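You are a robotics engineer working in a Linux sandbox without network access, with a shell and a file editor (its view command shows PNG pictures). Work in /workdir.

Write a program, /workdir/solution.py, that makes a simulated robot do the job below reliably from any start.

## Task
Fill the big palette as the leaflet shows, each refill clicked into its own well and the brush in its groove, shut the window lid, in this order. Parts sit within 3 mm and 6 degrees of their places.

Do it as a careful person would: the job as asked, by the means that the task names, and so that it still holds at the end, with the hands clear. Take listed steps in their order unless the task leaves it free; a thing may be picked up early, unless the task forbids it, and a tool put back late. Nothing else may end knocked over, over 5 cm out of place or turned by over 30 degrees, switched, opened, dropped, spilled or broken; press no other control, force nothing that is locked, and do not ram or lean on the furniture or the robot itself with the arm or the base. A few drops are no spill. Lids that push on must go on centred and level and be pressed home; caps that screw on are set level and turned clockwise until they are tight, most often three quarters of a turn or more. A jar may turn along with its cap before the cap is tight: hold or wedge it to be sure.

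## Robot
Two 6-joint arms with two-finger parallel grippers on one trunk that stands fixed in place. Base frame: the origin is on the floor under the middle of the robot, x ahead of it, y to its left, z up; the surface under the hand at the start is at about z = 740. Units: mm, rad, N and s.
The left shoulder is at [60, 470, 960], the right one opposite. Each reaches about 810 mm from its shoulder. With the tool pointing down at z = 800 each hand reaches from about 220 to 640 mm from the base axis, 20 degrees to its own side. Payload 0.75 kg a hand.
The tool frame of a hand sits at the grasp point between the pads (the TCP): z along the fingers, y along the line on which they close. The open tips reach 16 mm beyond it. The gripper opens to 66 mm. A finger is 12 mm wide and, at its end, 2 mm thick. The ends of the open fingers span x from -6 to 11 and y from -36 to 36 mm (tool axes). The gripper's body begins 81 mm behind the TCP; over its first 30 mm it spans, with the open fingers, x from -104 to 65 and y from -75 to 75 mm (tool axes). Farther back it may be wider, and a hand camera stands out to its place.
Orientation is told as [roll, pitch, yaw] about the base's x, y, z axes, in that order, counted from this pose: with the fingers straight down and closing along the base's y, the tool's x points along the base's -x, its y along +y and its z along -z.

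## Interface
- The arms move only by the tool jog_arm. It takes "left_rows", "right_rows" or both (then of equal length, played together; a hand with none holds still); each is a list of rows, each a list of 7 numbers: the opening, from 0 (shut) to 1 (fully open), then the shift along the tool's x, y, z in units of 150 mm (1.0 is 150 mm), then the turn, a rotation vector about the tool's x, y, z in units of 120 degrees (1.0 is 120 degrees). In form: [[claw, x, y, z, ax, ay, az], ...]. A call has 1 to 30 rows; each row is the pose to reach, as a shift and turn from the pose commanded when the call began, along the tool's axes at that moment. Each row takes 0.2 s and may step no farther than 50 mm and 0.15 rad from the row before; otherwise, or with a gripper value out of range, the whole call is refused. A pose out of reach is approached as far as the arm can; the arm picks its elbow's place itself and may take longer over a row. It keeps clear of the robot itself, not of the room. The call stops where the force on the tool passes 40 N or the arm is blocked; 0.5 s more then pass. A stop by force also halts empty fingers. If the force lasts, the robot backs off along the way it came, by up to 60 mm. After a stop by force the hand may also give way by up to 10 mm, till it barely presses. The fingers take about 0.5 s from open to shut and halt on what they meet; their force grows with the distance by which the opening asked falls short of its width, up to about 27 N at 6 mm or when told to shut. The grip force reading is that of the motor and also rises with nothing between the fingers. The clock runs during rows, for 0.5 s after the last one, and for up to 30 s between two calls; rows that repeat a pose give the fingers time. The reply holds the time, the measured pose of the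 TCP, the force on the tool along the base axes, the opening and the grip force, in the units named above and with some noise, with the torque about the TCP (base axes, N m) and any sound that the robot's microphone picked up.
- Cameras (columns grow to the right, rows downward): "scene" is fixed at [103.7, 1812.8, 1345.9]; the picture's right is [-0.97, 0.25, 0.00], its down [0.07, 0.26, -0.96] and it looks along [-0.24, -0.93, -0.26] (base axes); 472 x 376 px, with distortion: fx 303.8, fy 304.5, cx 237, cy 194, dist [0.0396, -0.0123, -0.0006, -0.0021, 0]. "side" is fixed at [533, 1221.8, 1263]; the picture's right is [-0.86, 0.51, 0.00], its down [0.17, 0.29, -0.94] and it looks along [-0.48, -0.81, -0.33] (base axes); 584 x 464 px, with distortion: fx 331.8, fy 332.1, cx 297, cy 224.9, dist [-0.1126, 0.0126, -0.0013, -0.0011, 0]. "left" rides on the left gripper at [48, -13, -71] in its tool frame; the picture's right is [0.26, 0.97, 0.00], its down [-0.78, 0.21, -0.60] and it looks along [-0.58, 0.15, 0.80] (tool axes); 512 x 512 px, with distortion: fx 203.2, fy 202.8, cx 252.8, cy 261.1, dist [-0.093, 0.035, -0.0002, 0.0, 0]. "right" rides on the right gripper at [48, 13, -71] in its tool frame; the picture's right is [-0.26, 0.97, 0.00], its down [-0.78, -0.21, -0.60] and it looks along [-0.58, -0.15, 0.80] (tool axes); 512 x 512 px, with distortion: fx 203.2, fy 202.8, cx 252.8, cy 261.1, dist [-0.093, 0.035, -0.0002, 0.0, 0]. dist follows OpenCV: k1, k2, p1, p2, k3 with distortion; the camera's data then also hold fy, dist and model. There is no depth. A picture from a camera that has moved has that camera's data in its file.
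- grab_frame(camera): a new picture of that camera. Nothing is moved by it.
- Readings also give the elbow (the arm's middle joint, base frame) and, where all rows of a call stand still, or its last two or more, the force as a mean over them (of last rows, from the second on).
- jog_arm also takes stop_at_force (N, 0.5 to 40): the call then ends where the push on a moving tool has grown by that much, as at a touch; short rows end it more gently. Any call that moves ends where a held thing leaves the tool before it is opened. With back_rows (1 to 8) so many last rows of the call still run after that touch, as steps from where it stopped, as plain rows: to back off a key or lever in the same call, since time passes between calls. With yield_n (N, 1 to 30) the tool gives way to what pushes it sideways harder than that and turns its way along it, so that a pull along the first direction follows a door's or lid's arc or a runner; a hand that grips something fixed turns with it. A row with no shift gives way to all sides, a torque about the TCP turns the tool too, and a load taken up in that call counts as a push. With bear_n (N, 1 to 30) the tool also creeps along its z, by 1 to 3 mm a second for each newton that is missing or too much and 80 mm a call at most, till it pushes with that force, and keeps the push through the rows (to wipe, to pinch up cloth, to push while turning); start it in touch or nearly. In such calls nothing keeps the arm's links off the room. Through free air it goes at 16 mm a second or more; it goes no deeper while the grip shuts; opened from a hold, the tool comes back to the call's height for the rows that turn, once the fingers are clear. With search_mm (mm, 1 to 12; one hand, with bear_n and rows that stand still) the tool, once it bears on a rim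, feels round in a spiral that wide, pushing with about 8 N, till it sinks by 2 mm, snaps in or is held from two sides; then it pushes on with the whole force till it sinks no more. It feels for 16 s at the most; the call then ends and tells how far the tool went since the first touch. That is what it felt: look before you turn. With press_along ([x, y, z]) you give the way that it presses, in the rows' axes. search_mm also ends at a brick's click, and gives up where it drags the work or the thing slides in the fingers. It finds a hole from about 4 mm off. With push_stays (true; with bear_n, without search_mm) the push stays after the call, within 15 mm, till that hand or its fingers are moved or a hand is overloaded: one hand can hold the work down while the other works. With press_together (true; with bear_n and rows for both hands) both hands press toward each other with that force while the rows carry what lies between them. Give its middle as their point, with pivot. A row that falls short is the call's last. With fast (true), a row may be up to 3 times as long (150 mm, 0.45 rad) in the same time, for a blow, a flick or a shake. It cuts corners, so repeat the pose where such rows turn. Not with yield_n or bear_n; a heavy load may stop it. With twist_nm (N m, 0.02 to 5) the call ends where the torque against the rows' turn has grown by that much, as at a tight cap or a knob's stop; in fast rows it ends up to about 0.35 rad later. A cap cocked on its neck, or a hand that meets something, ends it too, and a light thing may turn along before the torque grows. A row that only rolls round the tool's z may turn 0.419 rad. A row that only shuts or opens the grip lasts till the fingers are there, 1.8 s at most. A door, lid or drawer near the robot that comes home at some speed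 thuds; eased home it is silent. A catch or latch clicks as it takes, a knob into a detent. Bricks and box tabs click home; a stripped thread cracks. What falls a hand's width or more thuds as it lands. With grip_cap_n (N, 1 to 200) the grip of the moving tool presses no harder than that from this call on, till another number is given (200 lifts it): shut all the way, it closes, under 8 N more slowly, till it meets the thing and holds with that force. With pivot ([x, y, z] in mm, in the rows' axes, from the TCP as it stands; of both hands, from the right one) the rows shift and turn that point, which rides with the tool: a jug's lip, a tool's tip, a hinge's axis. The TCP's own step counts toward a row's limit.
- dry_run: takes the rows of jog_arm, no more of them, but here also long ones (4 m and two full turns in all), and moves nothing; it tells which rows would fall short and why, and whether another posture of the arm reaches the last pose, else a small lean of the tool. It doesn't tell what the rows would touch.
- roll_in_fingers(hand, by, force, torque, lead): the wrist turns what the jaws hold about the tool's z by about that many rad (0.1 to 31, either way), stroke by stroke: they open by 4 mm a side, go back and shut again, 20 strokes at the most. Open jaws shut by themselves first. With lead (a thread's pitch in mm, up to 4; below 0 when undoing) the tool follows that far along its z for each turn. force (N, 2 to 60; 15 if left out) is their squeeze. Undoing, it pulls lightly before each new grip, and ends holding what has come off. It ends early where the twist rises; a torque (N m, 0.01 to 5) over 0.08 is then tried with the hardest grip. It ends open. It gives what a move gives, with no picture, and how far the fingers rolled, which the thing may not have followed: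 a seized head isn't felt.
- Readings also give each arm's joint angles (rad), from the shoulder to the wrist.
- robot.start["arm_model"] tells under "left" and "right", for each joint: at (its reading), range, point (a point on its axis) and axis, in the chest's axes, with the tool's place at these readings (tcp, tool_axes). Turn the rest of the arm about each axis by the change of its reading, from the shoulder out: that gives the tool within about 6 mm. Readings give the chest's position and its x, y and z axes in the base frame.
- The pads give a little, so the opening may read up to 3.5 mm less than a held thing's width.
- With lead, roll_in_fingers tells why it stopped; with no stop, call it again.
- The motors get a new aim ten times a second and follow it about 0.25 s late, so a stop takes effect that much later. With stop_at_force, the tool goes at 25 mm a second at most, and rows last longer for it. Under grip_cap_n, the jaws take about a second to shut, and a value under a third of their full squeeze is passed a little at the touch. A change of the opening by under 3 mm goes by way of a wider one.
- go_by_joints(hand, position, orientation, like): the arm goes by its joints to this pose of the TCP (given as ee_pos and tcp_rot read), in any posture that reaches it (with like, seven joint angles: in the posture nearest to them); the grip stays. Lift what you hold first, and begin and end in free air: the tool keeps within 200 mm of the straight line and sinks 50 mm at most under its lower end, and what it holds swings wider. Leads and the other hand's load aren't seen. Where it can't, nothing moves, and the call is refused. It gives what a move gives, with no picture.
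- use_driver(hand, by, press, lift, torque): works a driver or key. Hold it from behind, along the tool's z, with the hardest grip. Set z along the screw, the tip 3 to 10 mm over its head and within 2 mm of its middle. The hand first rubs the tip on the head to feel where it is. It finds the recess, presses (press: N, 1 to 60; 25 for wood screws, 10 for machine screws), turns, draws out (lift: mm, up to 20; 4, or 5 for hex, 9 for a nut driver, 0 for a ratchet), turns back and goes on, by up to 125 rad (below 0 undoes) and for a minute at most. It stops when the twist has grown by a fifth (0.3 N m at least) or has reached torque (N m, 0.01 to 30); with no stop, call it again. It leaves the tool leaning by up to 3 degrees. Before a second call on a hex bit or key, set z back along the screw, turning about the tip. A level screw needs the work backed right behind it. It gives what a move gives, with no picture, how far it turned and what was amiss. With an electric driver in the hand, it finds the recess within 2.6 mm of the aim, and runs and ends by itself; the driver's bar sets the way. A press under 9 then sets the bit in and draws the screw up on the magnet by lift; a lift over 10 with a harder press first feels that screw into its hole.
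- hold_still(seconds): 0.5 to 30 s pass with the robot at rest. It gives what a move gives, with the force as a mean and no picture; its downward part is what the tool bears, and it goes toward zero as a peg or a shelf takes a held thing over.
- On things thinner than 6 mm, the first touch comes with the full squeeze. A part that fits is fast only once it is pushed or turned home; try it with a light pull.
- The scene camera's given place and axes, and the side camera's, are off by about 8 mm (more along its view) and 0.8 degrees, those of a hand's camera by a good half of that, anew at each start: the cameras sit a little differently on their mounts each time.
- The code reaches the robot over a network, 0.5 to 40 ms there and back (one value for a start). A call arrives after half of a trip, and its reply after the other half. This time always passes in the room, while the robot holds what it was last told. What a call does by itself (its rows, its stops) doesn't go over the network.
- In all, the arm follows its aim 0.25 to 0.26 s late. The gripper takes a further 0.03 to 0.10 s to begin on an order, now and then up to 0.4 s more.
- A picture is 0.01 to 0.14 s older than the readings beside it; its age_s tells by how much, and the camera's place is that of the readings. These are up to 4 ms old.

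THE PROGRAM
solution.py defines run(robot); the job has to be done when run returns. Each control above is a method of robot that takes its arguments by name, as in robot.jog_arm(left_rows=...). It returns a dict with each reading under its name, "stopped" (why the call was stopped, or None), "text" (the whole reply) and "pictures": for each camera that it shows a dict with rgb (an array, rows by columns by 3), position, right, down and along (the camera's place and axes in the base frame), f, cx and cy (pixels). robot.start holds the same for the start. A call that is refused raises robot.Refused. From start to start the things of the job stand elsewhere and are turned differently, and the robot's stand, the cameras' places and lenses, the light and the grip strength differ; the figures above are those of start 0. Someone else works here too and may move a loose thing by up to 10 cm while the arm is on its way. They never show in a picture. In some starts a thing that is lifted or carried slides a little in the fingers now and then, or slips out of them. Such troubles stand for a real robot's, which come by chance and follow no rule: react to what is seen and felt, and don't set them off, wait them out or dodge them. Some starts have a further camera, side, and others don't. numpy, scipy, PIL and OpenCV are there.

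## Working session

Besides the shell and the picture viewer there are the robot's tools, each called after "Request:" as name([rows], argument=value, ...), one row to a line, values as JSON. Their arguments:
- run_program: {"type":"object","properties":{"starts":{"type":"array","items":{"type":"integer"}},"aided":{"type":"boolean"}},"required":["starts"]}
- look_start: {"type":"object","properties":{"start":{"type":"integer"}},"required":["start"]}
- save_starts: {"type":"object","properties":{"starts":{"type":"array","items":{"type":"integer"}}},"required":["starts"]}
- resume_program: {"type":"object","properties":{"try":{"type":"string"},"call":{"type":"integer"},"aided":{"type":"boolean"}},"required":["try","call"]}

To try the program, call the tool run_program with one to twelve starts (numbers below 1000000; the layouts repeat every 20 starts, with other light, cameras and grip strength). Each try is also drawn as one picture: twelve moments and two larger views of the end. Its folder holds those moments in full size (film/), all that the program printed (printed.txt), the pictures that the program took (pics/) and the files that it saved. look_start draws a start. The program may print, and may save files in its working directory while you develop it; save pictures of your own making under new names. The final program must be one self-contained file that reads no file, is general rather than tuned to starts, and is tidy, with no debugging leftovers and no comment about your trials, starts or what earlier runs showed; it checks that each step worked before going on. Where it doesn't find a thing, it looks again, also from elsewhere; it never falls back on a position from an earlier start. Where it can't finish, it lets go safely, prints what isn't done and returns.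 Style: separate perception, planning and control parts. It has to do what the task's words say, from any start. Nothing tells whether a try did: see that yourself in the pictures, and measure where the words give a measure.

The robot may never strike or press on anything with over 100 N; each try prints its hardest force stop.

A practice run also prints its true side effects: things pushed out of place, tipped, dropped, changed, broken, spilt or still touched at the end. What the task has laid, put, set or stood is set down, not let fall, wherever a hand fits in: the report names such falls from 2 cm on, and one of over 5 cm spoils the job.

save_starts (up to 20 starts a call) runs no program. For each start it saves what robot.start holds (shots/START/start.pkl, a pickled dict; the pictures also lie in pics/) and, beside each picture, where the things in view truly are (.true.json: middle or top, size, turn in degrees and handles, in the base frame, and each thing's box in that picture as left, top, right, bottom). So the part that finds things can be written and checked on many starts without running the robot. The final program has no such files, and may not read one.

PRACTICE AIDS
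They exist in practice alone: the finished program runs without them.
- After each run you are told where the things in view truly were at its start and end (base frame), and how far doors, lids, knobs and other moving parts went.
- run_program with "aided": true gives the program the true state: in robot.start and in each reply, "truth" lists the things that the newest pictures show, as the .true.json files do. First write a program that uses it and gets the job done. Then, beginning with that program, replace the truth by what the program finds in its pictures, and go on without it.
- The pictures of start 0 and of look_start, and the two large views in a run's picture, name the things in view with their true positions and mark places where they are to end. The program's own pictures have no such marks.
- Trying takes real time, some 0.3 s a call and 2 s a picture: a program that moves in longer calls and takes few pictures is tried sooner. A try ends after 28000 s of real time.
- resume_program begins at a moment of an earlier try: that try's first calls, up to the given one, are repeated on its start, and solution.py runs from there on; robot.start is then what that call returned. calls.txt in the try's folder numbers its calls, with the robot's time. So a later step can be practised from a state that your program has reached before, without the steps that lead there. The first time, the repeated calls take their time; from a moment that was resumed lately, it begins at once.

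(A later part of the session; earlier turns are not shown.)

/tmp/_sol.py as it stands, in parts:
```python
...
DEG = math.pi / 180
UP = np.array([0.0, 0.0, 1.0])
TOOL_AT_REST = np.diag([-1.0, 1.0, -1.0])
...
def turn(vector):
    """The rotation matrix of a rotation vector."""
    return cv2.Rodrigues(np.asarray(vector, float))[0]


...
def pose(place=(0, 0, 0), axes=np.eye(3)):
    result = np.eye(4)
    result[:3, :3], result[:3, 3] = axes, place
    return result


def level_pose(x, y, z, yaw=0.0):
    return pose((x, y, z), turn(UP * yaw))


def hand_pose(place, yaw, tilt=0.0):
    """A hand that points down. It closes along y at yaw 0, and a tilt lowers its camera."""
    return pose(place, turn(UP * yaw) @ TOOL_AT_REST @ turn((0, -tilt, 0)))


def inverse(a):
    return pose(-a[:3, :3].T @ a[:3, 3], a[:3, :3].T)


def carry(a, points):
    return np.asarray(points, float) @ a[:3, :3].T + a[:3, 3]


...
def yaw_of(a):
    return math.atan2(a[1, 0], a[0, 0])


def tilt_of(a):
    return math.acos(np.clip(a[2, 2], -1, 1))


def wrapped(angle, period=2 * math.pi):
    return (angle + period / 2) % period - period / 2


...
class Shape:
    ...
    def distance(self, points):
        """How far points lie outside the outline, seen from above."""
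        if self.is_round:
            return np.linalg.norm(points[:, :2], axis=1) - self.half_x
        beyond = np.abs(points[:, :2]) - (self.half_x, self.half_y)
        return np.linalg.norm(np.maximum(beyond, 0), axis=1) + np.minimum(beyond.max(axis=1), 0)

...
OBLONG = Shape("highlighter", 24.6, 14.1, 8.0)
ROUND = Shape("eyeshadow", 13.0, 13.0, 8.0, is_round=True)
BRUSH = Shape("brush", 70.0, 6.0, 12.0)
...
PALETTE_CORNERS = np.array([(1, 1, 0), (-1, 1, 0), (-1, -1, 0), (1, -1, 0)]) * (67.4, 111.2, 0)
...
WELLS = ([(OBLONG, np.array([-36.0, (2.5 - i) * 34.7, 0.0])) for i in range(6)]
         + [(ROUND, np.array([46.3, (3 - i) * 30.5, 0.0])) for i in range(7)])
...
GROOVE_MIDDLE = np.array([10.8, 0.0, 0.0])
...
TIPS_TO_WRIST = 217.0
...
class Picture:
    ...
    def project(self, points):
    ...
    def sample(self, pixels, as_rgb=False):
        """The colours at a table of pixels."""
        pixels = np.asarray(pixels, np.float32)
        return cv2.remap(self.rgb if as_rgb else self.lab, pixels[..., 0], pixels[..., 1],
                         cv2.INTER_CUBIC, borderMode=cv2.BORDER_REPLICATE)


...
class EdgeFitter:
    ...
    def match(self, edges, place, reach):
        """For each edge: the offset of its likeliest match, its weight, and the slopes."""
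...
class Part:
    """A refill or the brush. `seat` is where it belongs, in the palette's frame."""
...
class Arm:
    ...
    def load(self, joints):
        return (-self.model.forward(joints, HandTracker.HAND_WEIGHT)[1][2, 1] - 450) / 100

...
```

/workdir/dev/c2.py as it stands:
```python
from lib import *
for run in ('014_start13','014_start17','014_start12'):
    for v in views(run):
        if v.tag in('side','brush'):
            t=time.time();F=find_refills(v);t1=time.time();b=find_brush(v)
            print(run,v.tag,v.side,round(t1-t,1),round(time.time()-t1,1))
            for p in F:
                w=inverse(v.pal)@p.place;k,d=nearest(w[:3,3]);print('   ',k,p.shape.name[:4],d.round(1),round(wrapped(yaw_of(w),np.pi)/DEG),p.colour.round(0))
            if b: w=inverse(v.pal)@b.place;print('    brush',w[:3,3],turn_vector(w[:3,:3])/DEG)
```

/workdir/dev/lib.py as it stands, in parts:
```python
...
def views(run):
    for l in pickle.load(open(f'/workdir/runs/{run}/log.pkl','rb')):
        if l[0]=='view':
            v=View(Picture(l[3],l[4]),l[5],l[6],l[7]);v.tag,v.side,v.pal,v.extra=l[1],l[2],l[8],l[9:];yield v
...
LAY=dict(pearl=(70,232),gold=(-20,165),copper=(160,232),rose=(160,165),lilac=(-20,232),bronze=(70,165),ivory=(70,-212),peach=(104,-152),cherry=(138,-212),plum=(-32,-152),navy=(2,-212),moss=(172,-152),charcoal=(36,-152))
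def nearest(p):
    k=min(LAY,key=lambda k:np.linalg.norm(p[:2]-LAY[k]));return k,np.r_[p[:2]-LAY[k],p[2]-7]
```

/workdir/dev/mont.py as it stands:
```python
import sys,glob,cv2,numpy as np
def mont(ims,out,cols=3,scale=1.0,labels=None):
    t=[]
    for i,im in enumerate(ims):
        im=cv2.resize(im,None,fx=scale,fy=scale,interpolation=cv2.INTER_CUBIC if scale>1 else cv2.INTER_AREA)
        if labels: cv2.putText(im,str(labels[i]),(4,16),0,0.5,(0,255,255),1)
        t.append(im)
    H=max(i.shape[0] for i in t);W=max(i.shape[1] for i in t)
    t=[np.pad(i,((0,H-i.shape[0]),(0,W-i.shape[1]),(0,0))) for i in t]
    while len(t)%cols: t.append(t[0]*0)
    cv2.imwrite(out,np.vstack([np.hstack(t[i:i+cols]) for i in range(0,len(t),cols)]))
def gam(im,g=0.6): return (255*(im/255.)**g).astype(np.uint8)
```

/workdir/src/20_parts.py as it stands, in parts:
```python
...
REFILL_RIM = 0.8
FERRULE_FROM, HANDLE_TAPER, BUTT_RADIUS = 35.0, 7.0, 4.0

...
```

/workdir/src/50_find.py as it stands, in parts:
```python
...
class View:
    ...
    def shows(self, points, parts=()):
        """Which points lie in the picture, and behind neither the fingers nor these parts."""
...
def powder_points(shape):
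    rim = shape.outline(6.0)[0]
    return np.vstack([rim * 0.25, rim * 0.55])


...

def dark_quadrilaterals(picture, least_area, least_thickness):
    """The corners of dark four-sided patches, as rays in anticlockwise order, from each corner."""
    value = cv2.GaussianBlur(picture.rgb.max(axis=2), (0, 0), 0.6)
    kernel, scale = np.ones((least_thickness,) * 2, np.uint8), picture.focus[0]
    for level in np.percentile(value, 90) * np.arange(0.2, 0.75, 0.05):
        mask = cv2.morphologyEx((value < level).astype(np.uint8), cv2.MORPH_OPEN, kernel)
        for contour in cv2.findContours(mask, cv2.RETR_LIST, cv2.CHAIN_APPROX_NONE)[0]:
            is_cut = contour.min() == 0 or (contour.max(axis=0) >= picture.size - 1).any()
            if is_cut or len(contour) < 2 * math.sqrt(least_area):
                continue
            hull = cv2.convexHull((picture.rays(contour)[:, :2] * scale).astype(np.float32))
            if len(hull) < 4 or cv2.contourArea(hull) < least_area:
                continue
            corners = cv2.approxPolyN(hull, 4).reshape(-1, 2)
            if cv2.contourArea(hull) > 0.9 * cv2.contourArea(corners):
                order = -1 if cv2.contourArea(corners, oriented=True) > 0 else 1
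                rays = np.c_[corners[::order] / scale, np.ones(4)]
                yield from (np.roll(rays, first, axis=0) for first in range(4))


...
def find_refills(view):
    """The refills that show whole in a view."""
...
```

View /workdir/v/a.png

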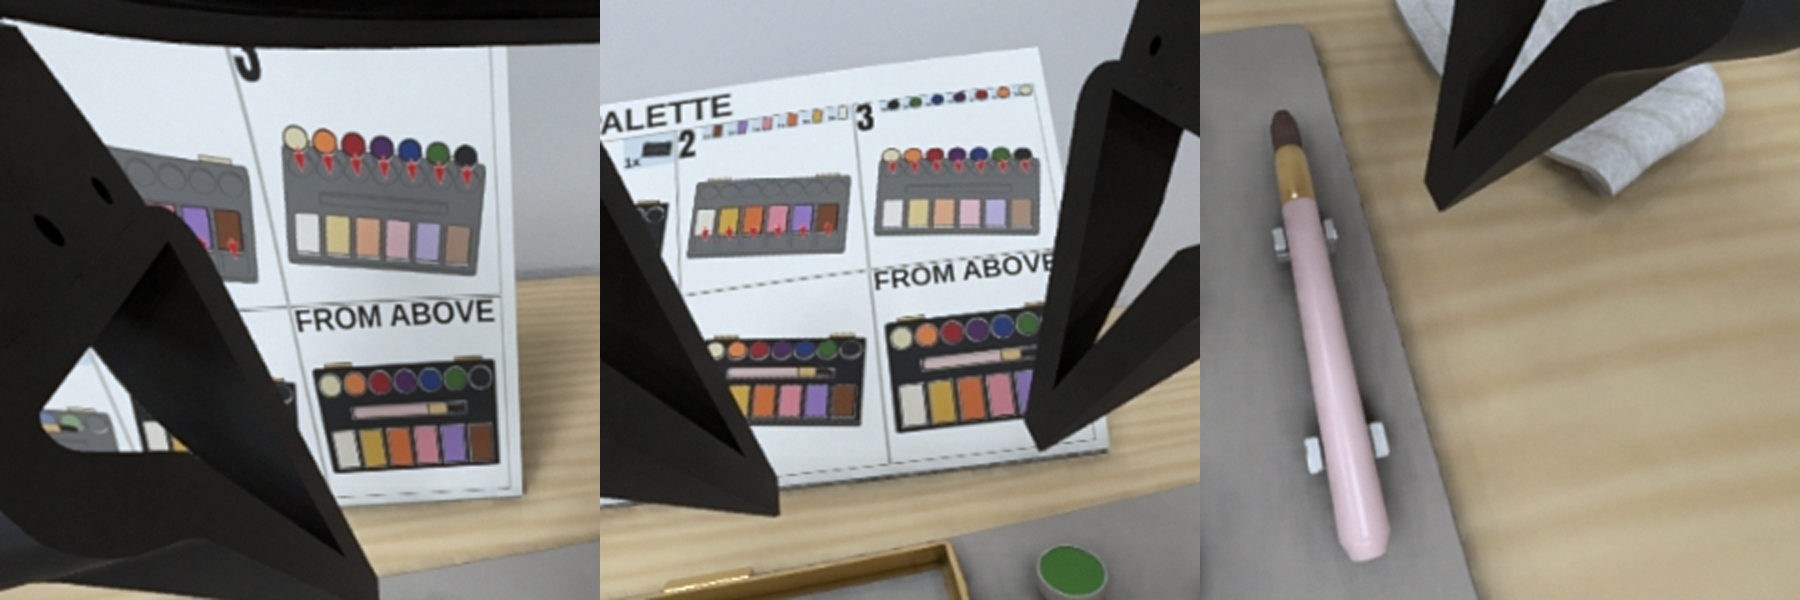

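```bash
cd /workdir && cat > src/55_leaflet.py <<'EOF'


def shade(colours):
    """Lab colours in a form in which a change of the light shifts only the first value."""
    colours = np.asarray(colours, float)
    brightness = colours[..., :1] + 16
    return np.concatenate([0.5 * np.log(brightness), colours[..., 1:] / brightness], axis=-1)


def drawing_colour(picture, homography, points):
    """The colour that a drawing of the palette has at these points, and how much it varies."""
    colours = picture.sample(picture.project((points + UP * (1 - points[:, 2:])) @ homography.T)[None])[0]
    colour = np.median(colours, axis=0)
    return colour, np.linalg.norm(shade(colours) - shade(colour), axis=1).mean()


def read_leaflet(picture, refills):
    """From the leaflet's drawing of the filled palette: the refill for each well, the yaw of the
    brush, and how badly the drawn colours match. None if no such drawing shows."""
    real = shade([part.colour for part in refills])
    misfit = np.array([[part.shape is not shape for part in refills] for shape, _ in WELLS])
    readings = []
    for corners in dark_quadrilaterals(picture, 1200):
        homography = cv2.getPerspectiveTransform(PALETTE_CORNERS[:, :2].astype(np.float32),
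                                                 corners[:, :2].astype(np.float32))
        drawn, blur = zip(*(drawing_colour(picture, homography, middle + powder_points(shape))
                            for shape, middle in WELLS))
        drawn = shade(drawn)
        drawn = (drawn - drawn.mean(axis=0)) * real.std(axis=0) / (drawn.std(axis=0) + 1e-3)
        gaps = np.linalg.norm(drawn[:, None] - (real - real.mean(axis=0)), axis=2) + 10 * misfit
        wells, chosen = linear_sum_assignment(gaps ** 2)
        ends = [drawing_colour(picture, homography,
                               GROOVE_MIDDLE + np.outer(np.arange(56, 66), (0, way, 0)))[0][0]
                for way in (1, -1)]
        if abs(ends[0] - ends[1]) > 12:
            readings.append(([refills[index] for index in chosen],
                             math.copysign(math.pi / 2, ends[1] - ends[0]),
                             (gaps[wells, chosen] + blur).max()))
    return min(readings, key=lambda reading: reading[2], default=None)
EOF
python - <<'EOF'
import re
s=open('/workdir/src/50_find.py').read()
s=s.replace("def dark_quadrilaterals(picture, least_area, least_thickness):","def dark_quadrilaterals(picture, least_area):")
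s=s.replace("""    kernel, scale = np.ones((least_thickness,) * 2, np.uint8), picture.focus[0]
    for level in np.percentile(value, 90) * np.arange(0.2, 0.75, 0.05):
        mask = cv2.morphologyEx((value < level).astype(np.uint8), cv2.MORPH_OPEN, kernel)
""","""    scale = picture.focus[0]
    for level in np.percentile(value, 90) * np.arange(0.25, 0.8, 0.1):
        mask = cv2.morphologyEx((value < level).astype(np.uint8), cv2.MORPH_OPEN, np.ones((2, 2)))
""")
s=s.replace("cv2.morphologyEx((value < level).astype(np.uint8), cv2.MORPH_OPEN, np.ones((2, 2)))","(value < level).astype(np.uint8)")
open('/workdir/src/50_find.py','w').write(s)
EOF
cat > dev/c4.py <<'EOF'
from lib import *
for run in ('014_start13','014_start17','014_start12'):
    V=list(views(run));P={}
    for v in V:
        if v.tag=='side':
            for p in find_refills(v):
                k,d=nearest((inverse(v.pal)@p.place)[:3,3]);p.name=k;P.setdefault(k,p)
    P=list(P.values())[::-1]
    for v in V:
        t=time.time();r=read_leaflet(v.picture,P)
        print(run,v.tag,v.side,round(time.time()-t,1),r and ([p.name for p in r[0]]==list(LAY),round(r[1],1),round(r[2],2)))
EOF
python dev/c4.py
```

```text
014_start13 pal right 1.1 (True, -1.6, np.float64(0.3))
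014_start13 side right 0.8 (True, -1.6, np.float64(0.17))
014_start13 side right 0.5 (True, -1.6, np.float64(0.16))
014_start13 brush right 0.4 (False, -1.6, np.float64(0.72))
014_start13 leaf right 0.5 (False, 1.6, np.float64(0.72))
014_start13 leaf right 0.6 (True, -1.6, np.float64(0.18))
014_start13 pal left 0.6 (True, -1.6, np.float64(0.24))
014_start13 side left 0.3 (False, -1.6, np.float64(0.79))
014_start13 side left 0.3 (False, -1.6, np.float64(0.79))
014_start17 pal right 0.6 (True, -1.6, np.float64(0.27))
014_start17 pal right 0.5 (True, -1.6, np.float64(0.29))
014_start17 side right 0.4 (True, -1.6, np.float64(0.17))
014_start17 side right 0.2 (False, -1.6, np.float64(1.02))
014_start17 brush right 0.2 (False, -1.6, np.float64(0.81))
014_start17 leaf right 0.2 (False, -1.6, np.float64(0.67))
014_start17 leaf right 0.3 (True, -1.6, np.float64(0.18))
014_start17 pal left 0.5 (False, 1.6, np.float64(0.68))
014_start17 pal left 0.4 (False, 1.6, np.float64(0.73))
014_start17 pal left 0.4 (False, -1.6, np.float64(0.69))
014_start17 side left 0.4 (False, 1.6, np.float64(0.79))
014_start17 side left 0.5 (False, 1.6, np.float64(0.74))
014_start12 pal right 1.0 (True, -1.6, np.float64(0.24))
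014_start12 side right 0.7 (True, -1.6, np.float64(0.16))
014_start12 side right 0.6 (True, -1.6, np.float64(0.15))
014_start12 brush right 0.4 (False, -1.6, np.float64(0.68))
014_start12 leaf right 0.4 (False, 1.6, np.float64(0.66))
014_start12 leaf right 1.0 (True, -1.6, np.float64(0.17))
014_start12 pal left 0.9 (False, 1.6, np.float64(0.69))
014_start12 side left 0.8 (False, -1.6, np.float64(0.79))
014_start12 side left 0.8 (False, -1.6, np.float64(0.79))
```

```bash
cd /workdir && cat > dev/c5.py <<'EOF'
from lib import *
ims=[]
for run in ('014_start13','014_start17'):
    for v in views(run):
        if v.tag=='brush' or (v.tag=='side' and v.side=='right'):
            S=10
            X,Y=np.meshgrid(np.arange(-85,85,1/S),np.arange(-11,11,1/S))
            G=carry(v.pal,np.stack([X+70,-270-Y,X*0+5],-1))
            im=(v.picture.sample(v.picture.project(carry(inverse(v.camera),G)),True).clip(0,1)[...,::-1]*255).astype(np.uint8).copy()
            for x in range(-80,81,10): cv2.line(im,((x+85)*S,0),((x+85)*S,20 if x%70 else 50),(0,255,255),1)
            print(run,v.tag,carry(inverse(v.pal),v.eye)-(70,-270,5))
            ims.append(im)
cv2.imwrite('v/a.png',np.vstack(ims[1:3]+ims[4:]))
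EOF
python dev/c5.py
```

```text
014_start13 side [-97.67  79.94 227.17]
014_start13 side [ 17.55  77.41 227.78]
014_start13 brush [-47.17   7.28 122.29]
014_start17 side [-74.31  87.07 218.97]
014_start17 side [ 25.25  86.55 218.46]
014_start17 brush [-41.    16.64 112.91]
```

View /workdir/v/a.png

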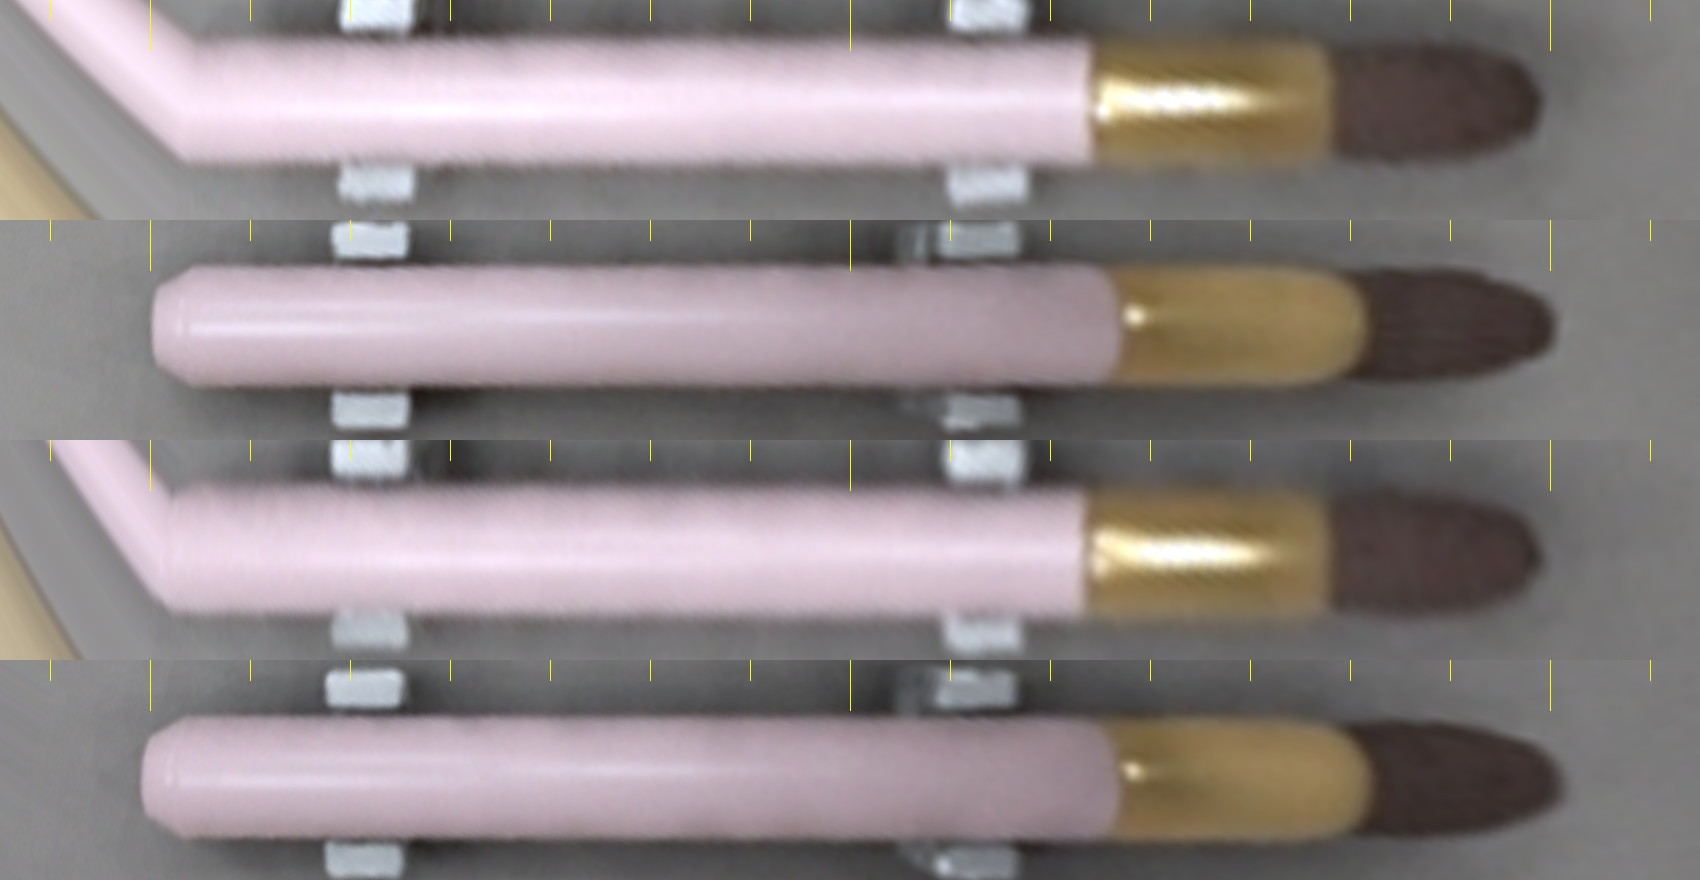

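```bash
cd /workdir && sed -i 's/FERRULE_FROM, HANDLE_TAPER, BUTT_RADIUS = 35.0, 7.0, 4.0/FERRULE_FROM, HANDLE_TAPER, BUTT_RADIUS = 24.0, 4.0, 4.0/' src/20_parts.py && python dev/c2.py | grep -E "brush|right" ; python - <<'EOF'
import pickle,numpy as np
np.set_printoptions(precision=2,suppress=True)
s=pickle.load(open('/workdir/shots/0/start.pkl','rb'))
for k in('left','right'): print(np.array(s['arm_model'][k]['range']).T, np.array(s['arm_model'][k]['point']))
import json
for f in ('scene','side'):
  for t in json.load(open(f'/workdir/shots/0/pics/000_{f}.true.json'))['things']:
    if 'refill' not in t['name'] and 'brush' not in t['name']: print(f,{k:v for k,v in t.items() if k in('name','centre','size','yaw','tilt')})
EOF
```

```text
014_start13 side right 0.5 0.1
    brush [  71.26 -271.2     7.73] [ 0.04 -0.27 -0.17]
014_start13 side right 0.6 0.2
    brush [  23.89 -271.37    3.97] [  0.25  -0.02 179.8 ]
014_start13 brush right 0.4 0.4
    brush [  70.57 -269.57    9.15] [-0.12 -0.09  0.09]
014_start17 side right 0.4 0.2
    brush [  70.   -271.18   10.43] [ 0.12 -0.01 -0.44]
014_start17 side right 0.6 0.2
    brush [  22.99 -271.72    6.33] [  0.12  -0.04 179.66]
014_start17 brush right 0.2 0.2
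    brush [  69.98 -270.87   10.05] [-0.1   0.14 -0.16]
014_start12 side right 0.6 0.2
    brush [  71.09 -271.3     8.69] [ 0.03 -0.25 -0.05]
014_start12 side right 0.6 0.2
    brush [  69.53 -272.      2.35] [ 0.1  -0.01 -0.22]
014_start12 brush right 0.2 0.4
    brush [  70.66 -269.15    9.97] [-0.03  0.06  0.01]
[[-3.05 -1.82  0.    0.03 -3.05 -1.83 -3.05]
 [ 3.05  1.22  0.    3.11  3.05  2.2   3.05]] [[ 60.  470.  -48.1]
 [ 60.  470.    0. ]
 [ 60.  470.    0. ]
 [178.8 300.7 225.3]
 [293.6 137.3 235.6]
 [350.9  55.5 240.7]
 [349.4  57.5 136. ]]
[[-3.05 -1.82  0.    0.03 -3.05 -1.83 -3.05]
 [ 3.05  1.22  0.    3.11  3.05  2.2   3.05]] [[  60.  -470.   -48. ]
 [  60.  -470.     0. ]
 [  60.  -470.     0. ]
 [ 131.3 -436.6  295.5]
 [ 312.  -351.9  281.2]
 [ 402.3 -309.6  274. ]
 [ 400.4 -310.3  169.2]]
scene {'name': 'window lid', 'centre': [445.0, -60.0, 750.0]}
side {'name': 'window lid', 'centre': [445.0, -60.0, 750.0]}
```

View /workdir/start0/pics/000_side.png

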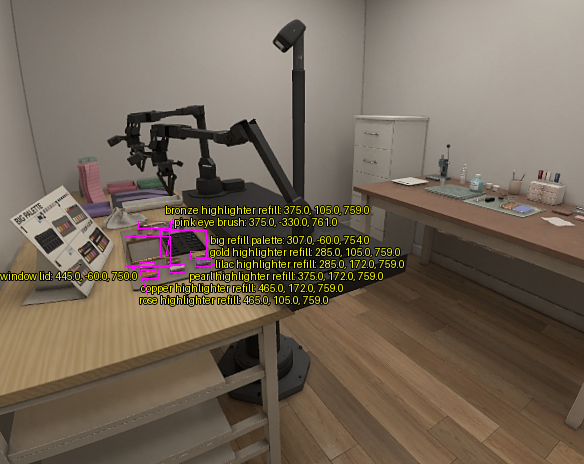

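```bash
cd /workdir && cat > src/60_plan.py <<'EOF'


# ======================================================================================
# Planning: where to look from, and which hand takes a part in which way.
# ======================================================================================

EASY_REACH, LONGEST_REACH, NEAREST_TO_TRUNK = 490.0, 580.0, 240.0
LONGEST_ROLL = 2.85
GRIP_DEPTH = {OBLONG: 4.0, ROUND: 4.0, BRUSH: 8.0}
GRIP_WIDTH = {OBLONG: 49.2, ROUND: 26.0, BRUSH: 12.0}
BRUSH_BALANCE = -8.0
TIP_HALF_WIDTH = 4.5
ROOM_TO_GRIP, ROOM_TO_RELEASE = 14.0, 6.0
TILTS = np.arange(-30, 41, 5) * DEG


def wrist_of(hand):
    return carry(hand, (0, 0, -TIPS_TO_WRIST))


def viewpoint(shoulder, target, height):
    """A hand from which the target shows between the fingers. It leans where the arm is short."""
    hand = hand_pose((max(target[0] + 33 - 0.12 * height, NEAREST_TO_TRUNK + 20), target[1], height), 0)
    aim = np.array([*hand[:2, 3], 0.0])
    while np.linalg.norm(wrist_of(hand) - shoulder) > EASY_REACH + 40:
        toward = (shoulder - wrist_of(hand)) * (wrist_of(hand)[0] > NEAREST_TO_TRUNK + 25, 1, 0)
        toward /= np.linalg.norm(toward)
        if tilt_of(hand @ pose(axes=TOOL_AT_REST)) < 25 * DEG:
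            hand = pose(aim, turn(np.cross(UP, toward) * DEG)) @ pose(-aim) @ hand
        else:
            hand = pose(10 * toward) @ hand
    return hand


def parking(shoulder):
    return hand_pose((shoulder[0] + 320, shoulder[1], 270), 0)


def grip_on(shape, yaw, tilt):
    """The hand's pose in a part's frame. The lower corners of the fingertips set the depth."""
    contact = 5.0 * math.sin(tilt)
    depth = GRIP_DEPTH[shape] - (TIP_HALF_WIDTH - abs(contact)) * abs(math.sin(tilt))
    return hand_pose((BRUSH_BALANCE * (shape is BRUSH), 0, -depth), yaw, tilt) @ pose((-contact, 0, 0))


def strain(shoulder, hand):
    """How ill a pose suits the arm; infinite where it is out of reach."""
    wrist = wrist_of(hand)
    offset = wrist - shoulder
    reach = np.linalg.norm(offset)
    roll = abs(wrapped(math.atan2(offset[1], offset[0]) - math.atan2(-hand[0, 1], hand[1, 1])))
    if reach > LONGEST_REACH or roll > LONGEST_ROLL or wrist[0] < NEAREST_TO_TRUNK - 20:
        return math.inf
    return (max(reach - EASY_REACH, 0) / 50) ** 2 + (max(roll - 2.4, 0) / 0.4) ** 2 + reach / 1000


def crowding(hand, width, obstacles):
    """The share of the open fingertips that would come down on something."""
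    tips = carry(hand, [(x, side * (width / 2 + out), 0) for x in (-6, 0, 6) for side in (-1, 1)
                        for out in (1, 4, 7, 10)])
    blocked = np.zeros(len(tips), bool)
    for shape, place in obstacles:
        points = carry(inverse(place), tips)
        blocked |= (shape.distance(points) < 0) & (points[:, 2] < 1)
    return blocked.mean()


@dataclass
class Transfer:
    """How an arm takes a part, and how it holds it over its goal."""
    side: str
    grip: np.ndarray
    goal: np.ndarray
    cost: float


def transfers(shoulders, part, goal, obstacles):
    """The ways to bring a part to a goal, the best first."""
    shape, options = part.shape, []
    yaws = {OBLONG: (90, -90), ROUND: range(0, 360, 30), BRUSH: (0, 180)}[shape]
    ends = {OBLONG: (90, -90), ROUND: (60, 90, 120, -60, -90, -120)}
    for (side, shoulder), tilt, yaw in product(shoulders.items(), TILTS, yaws):
        grip = grip_on(shape, yaw * DEG, tilt)
        cost = strain(shoulder, part.place @ grip)
        if cost == math.inf:
            continue
        cost += 20 * crowding(part.place @ grip, GRIP_WIDTH[shape], obstacles)
        cost += ((tilt + 5 * DEG) / (22 * DEG)) ** 2
        for end in ends.get(shape, [yaw]):
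            turned = level_pose(0, 0, 0, (end - yaw) * DEG)
            swing = abs(wrapped(yaw_of(goal @ turned) - yaw_of(part.place)))
            askew = (shape is ROUND) * abs(math.cos(end * DEG))
            options.append(Transfer(side, grip, turned, cost + 0.3 * swing + askew
                                    + strain(shoulder, goal @ turned @ grip)))
    return sorted((option for option in options if option.cost < math.inf), key=lambda o: o.cost)
EOF
cat > dev/c6.py <<'EOF'
from lib import *
sh={'left':np.array([60,470,204.]),'right':np.array([60,-470,204.])}
for P in ((305,-60),(305,-110),(355,-60),(355,-160),(305,-160),(405,-110)):
    pal=pose((*P,0));out=[];t=time.time()
    for i,k in enumerate(list(LAY)+['brush']):
        if k=='brush': part=Part(BRUSH,pal@pose((70,-270,11)),None);goal=pal@level_pose(10.8,0,9.5,-np.pi/2)
        else: part=Part(WELLS[i][0],pal@pose((*LAY[k],7)),None);goal=pal@pose(WELLS[i][1]+UP*5.5)
        T=transfers(sh,part,goal,[])
        if not T: out.append(k+' NONE');continue
        T=T[0];a,b=part.place@T.grip,goal@T.goal@T.grip
        y=lambda h:round(math.atan2(-h[0,1],h[1,1])/DEG)
        tl=math.asin(-a[2,0])/DEG
        out.append('%s %s t%d y%d/%d r%d/%d c%.1f'%(k[:3],T.side[0],round(tl),y(a),y(b),np.linalg.norm(wrist_of(a)-sh[T.side]),np.linalg.norm(wrist_of(b)-sh[T.side]),T.cost))
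    print(P,round(time.time()-t,1),' | '.join(out))
EOF
python dev/c6.py
```

```text
(305, -60) 0.6 pea l t0 y-90/-90 r433/490 c1.0 | gol l t5 y-90/-90 r413/504 c1.2 | cop l t10 y-90/-90 r482/519 c1.8 | ros l t-25 y90/90 r489/503 c2.5 | lil l t-30 y90/90 r295/519 c3.1 | bro r t-30 y-90/-90 r564/301 c4.5 | ivo r t-20 y-90/-90 r339/518 c1.8 | pea r t-15 y-90/-90 r403/507 c1.4 | che r t-10 y-90/-90 r415/497 c1.1 | plu r t-10 y-90/-90 r307/473 c0.9 | nav r t-5 y-90/-90 r305/464 c0.8 | mos r t-5 y-90/-90 r481/440 c0.9 | cha r t-5 y-90/-90 r369/418 c0.8 | bru r t-5 y0/-90 r354/474 c1.5
(305, -110) 0.7 pea l t10 y-90/-90 r442/502 c1.5 | gol l t15 y-90/-90 r424/517 c2.1 | cop l t-25 y90/90 r480/517 c2.8 | ros l t-30 y90/90 r509/533 c4.0 | lil r t-30 y-90/-90 r535/290 c3.5 | bro r t-30 y-90/-90 r524/267 c2.6 | ivo r t-15 y-90/-90 r328/492 c1.1 | pea r t-10 y-90/-90 r388/482 c1.0 | che r t-5 y-90/-90 r404/472 c0.9 | plu r t-5 y-90/-90 r285/449 c0.7 | nav r t-5 y-90/-90 r279/426 c0.7 | mos r t-5 y-90/-90 r458/404 c0.9 | cha r t-5 y-90/-90 r339/384 c0.7 | bru r t-5 y0/-90 r338/433 c1.3
(355, -60) 0.6 pea l t-10 y90/90 r449/482 c1.2 | gol l t-15 y90/90 r414/496 c1.4 | cop l t-20 y90/90 r507/510 c2.1 | ros l t-30 y90/90 r523/511 c3.2 | lil l t-30 y90/90 r335/541 c3.6 | bro l t-30 y90/90 r447/572 c5.5 | ivo r t-25 y-90/-90 r380/534 c2.6 | pea r t-20 y-90/-90 r439/524 c1.9 | che r t-15 y-90/-90 r456/515 c1.4 | plu r t-10 y-90/-90 r343/505 c1.0 | nav r t-5 y-90/-90 r347/497 c0.9 | mos r t-15 y-90/-90 r509/450 c1.3 | cha r t-5 y-90/-90 r408/454 c0.9 | bru r t-10 y0/-90 r418/488 c1.5
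(355, -160) 0.6 pea l t-25 y90/90 r477/522 c2.6 | gol r t-15 y-90/-90 r502/401 c1.3 | cop l t-30 y90/90 r540/568 c6.4 | ros r t35 y90/90 r576/310 c7.2 | lil r t-25 y-90/-90 r529/308 c2.5 | bro r t-25 y-90/-90 r530/291 c2.3 | ivo r t-10 y-90/-90 r370/499 c1.0 | pea r t-5 y-90/-90 r422/490 c0.9 | che r t-5 y-90/-90 r440/469 c0.9 | plu r t-5 y-90/-90 r298/449 c0.7 | nav r t-5 y-90/-90 r307/429 c0.7 | mos r t-5 y-90/-90 r487/412 c0.9 | cha r t-5 y-90/-90 r359/395 c0.8 | bru r t-5 y0/-90 r377/428 c1.3
(305, -160) 0.5 pea l t-20 y90/90 r452/514 c2.3 | gol r t5 y90/90 r509/402 c1.3 | cop l t-30 y90/90 r499/547 c4.5 | ros r t-30 y-90/-90 r547/280 c3.5 | lil r t-20 y-90/-90 r520/279 c2.2 | bro r t-20 y-90/-90 r511/257 c1.4 | ivo r t-5 y-90/-90 r325/481 c0.9 | pea r t-5 y-90/-90 r376/457 c0.8 | che r t-5 y-90/-90 r391/434 c0.8 | plu r t-5 y-90/-90 r255/412 c0.7 | nav r t-5 y-90/-90 r259/391 c0.7 | mos r t-5 y-90/-90 r439/371 c0.8 | cha r t-5 y-90/-90 r314/353 c0.7 | bru r t-5 y0/-90 r328/394 c1.2
(405, -110) 0.5 pea l t-20 y90/90 r498/521 c2.0 | gol l t-30 y90/90 r448/522 c2.8 | cop l t-30 y90/90 r559/551 c6.0 | ros l t40 y-90/-90 r577/555 c10.1 | lil r t35 y90/90 r571/361 c6.9 | bro r t35 y90/90 r578/344 c7.4 | ivo r t-25 y-90/-90 r419/532 c2.5 | pea r t-20 y-90/-90 r468/523 c1.9 | che r t-15 y-90/-90 r491/515 c1.5 | plu r t-10 y-90/-90 r357/507 c1.0 | nav r t-10 y-90/-90 r364/488 c0.9 | mos r t-15 y-120/-90 r515/461 c1.6 | cha r t-5 y-90/-90 r425/464 c0.9 | bru r t-5 y0/-90 r435/498 c1.4
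```

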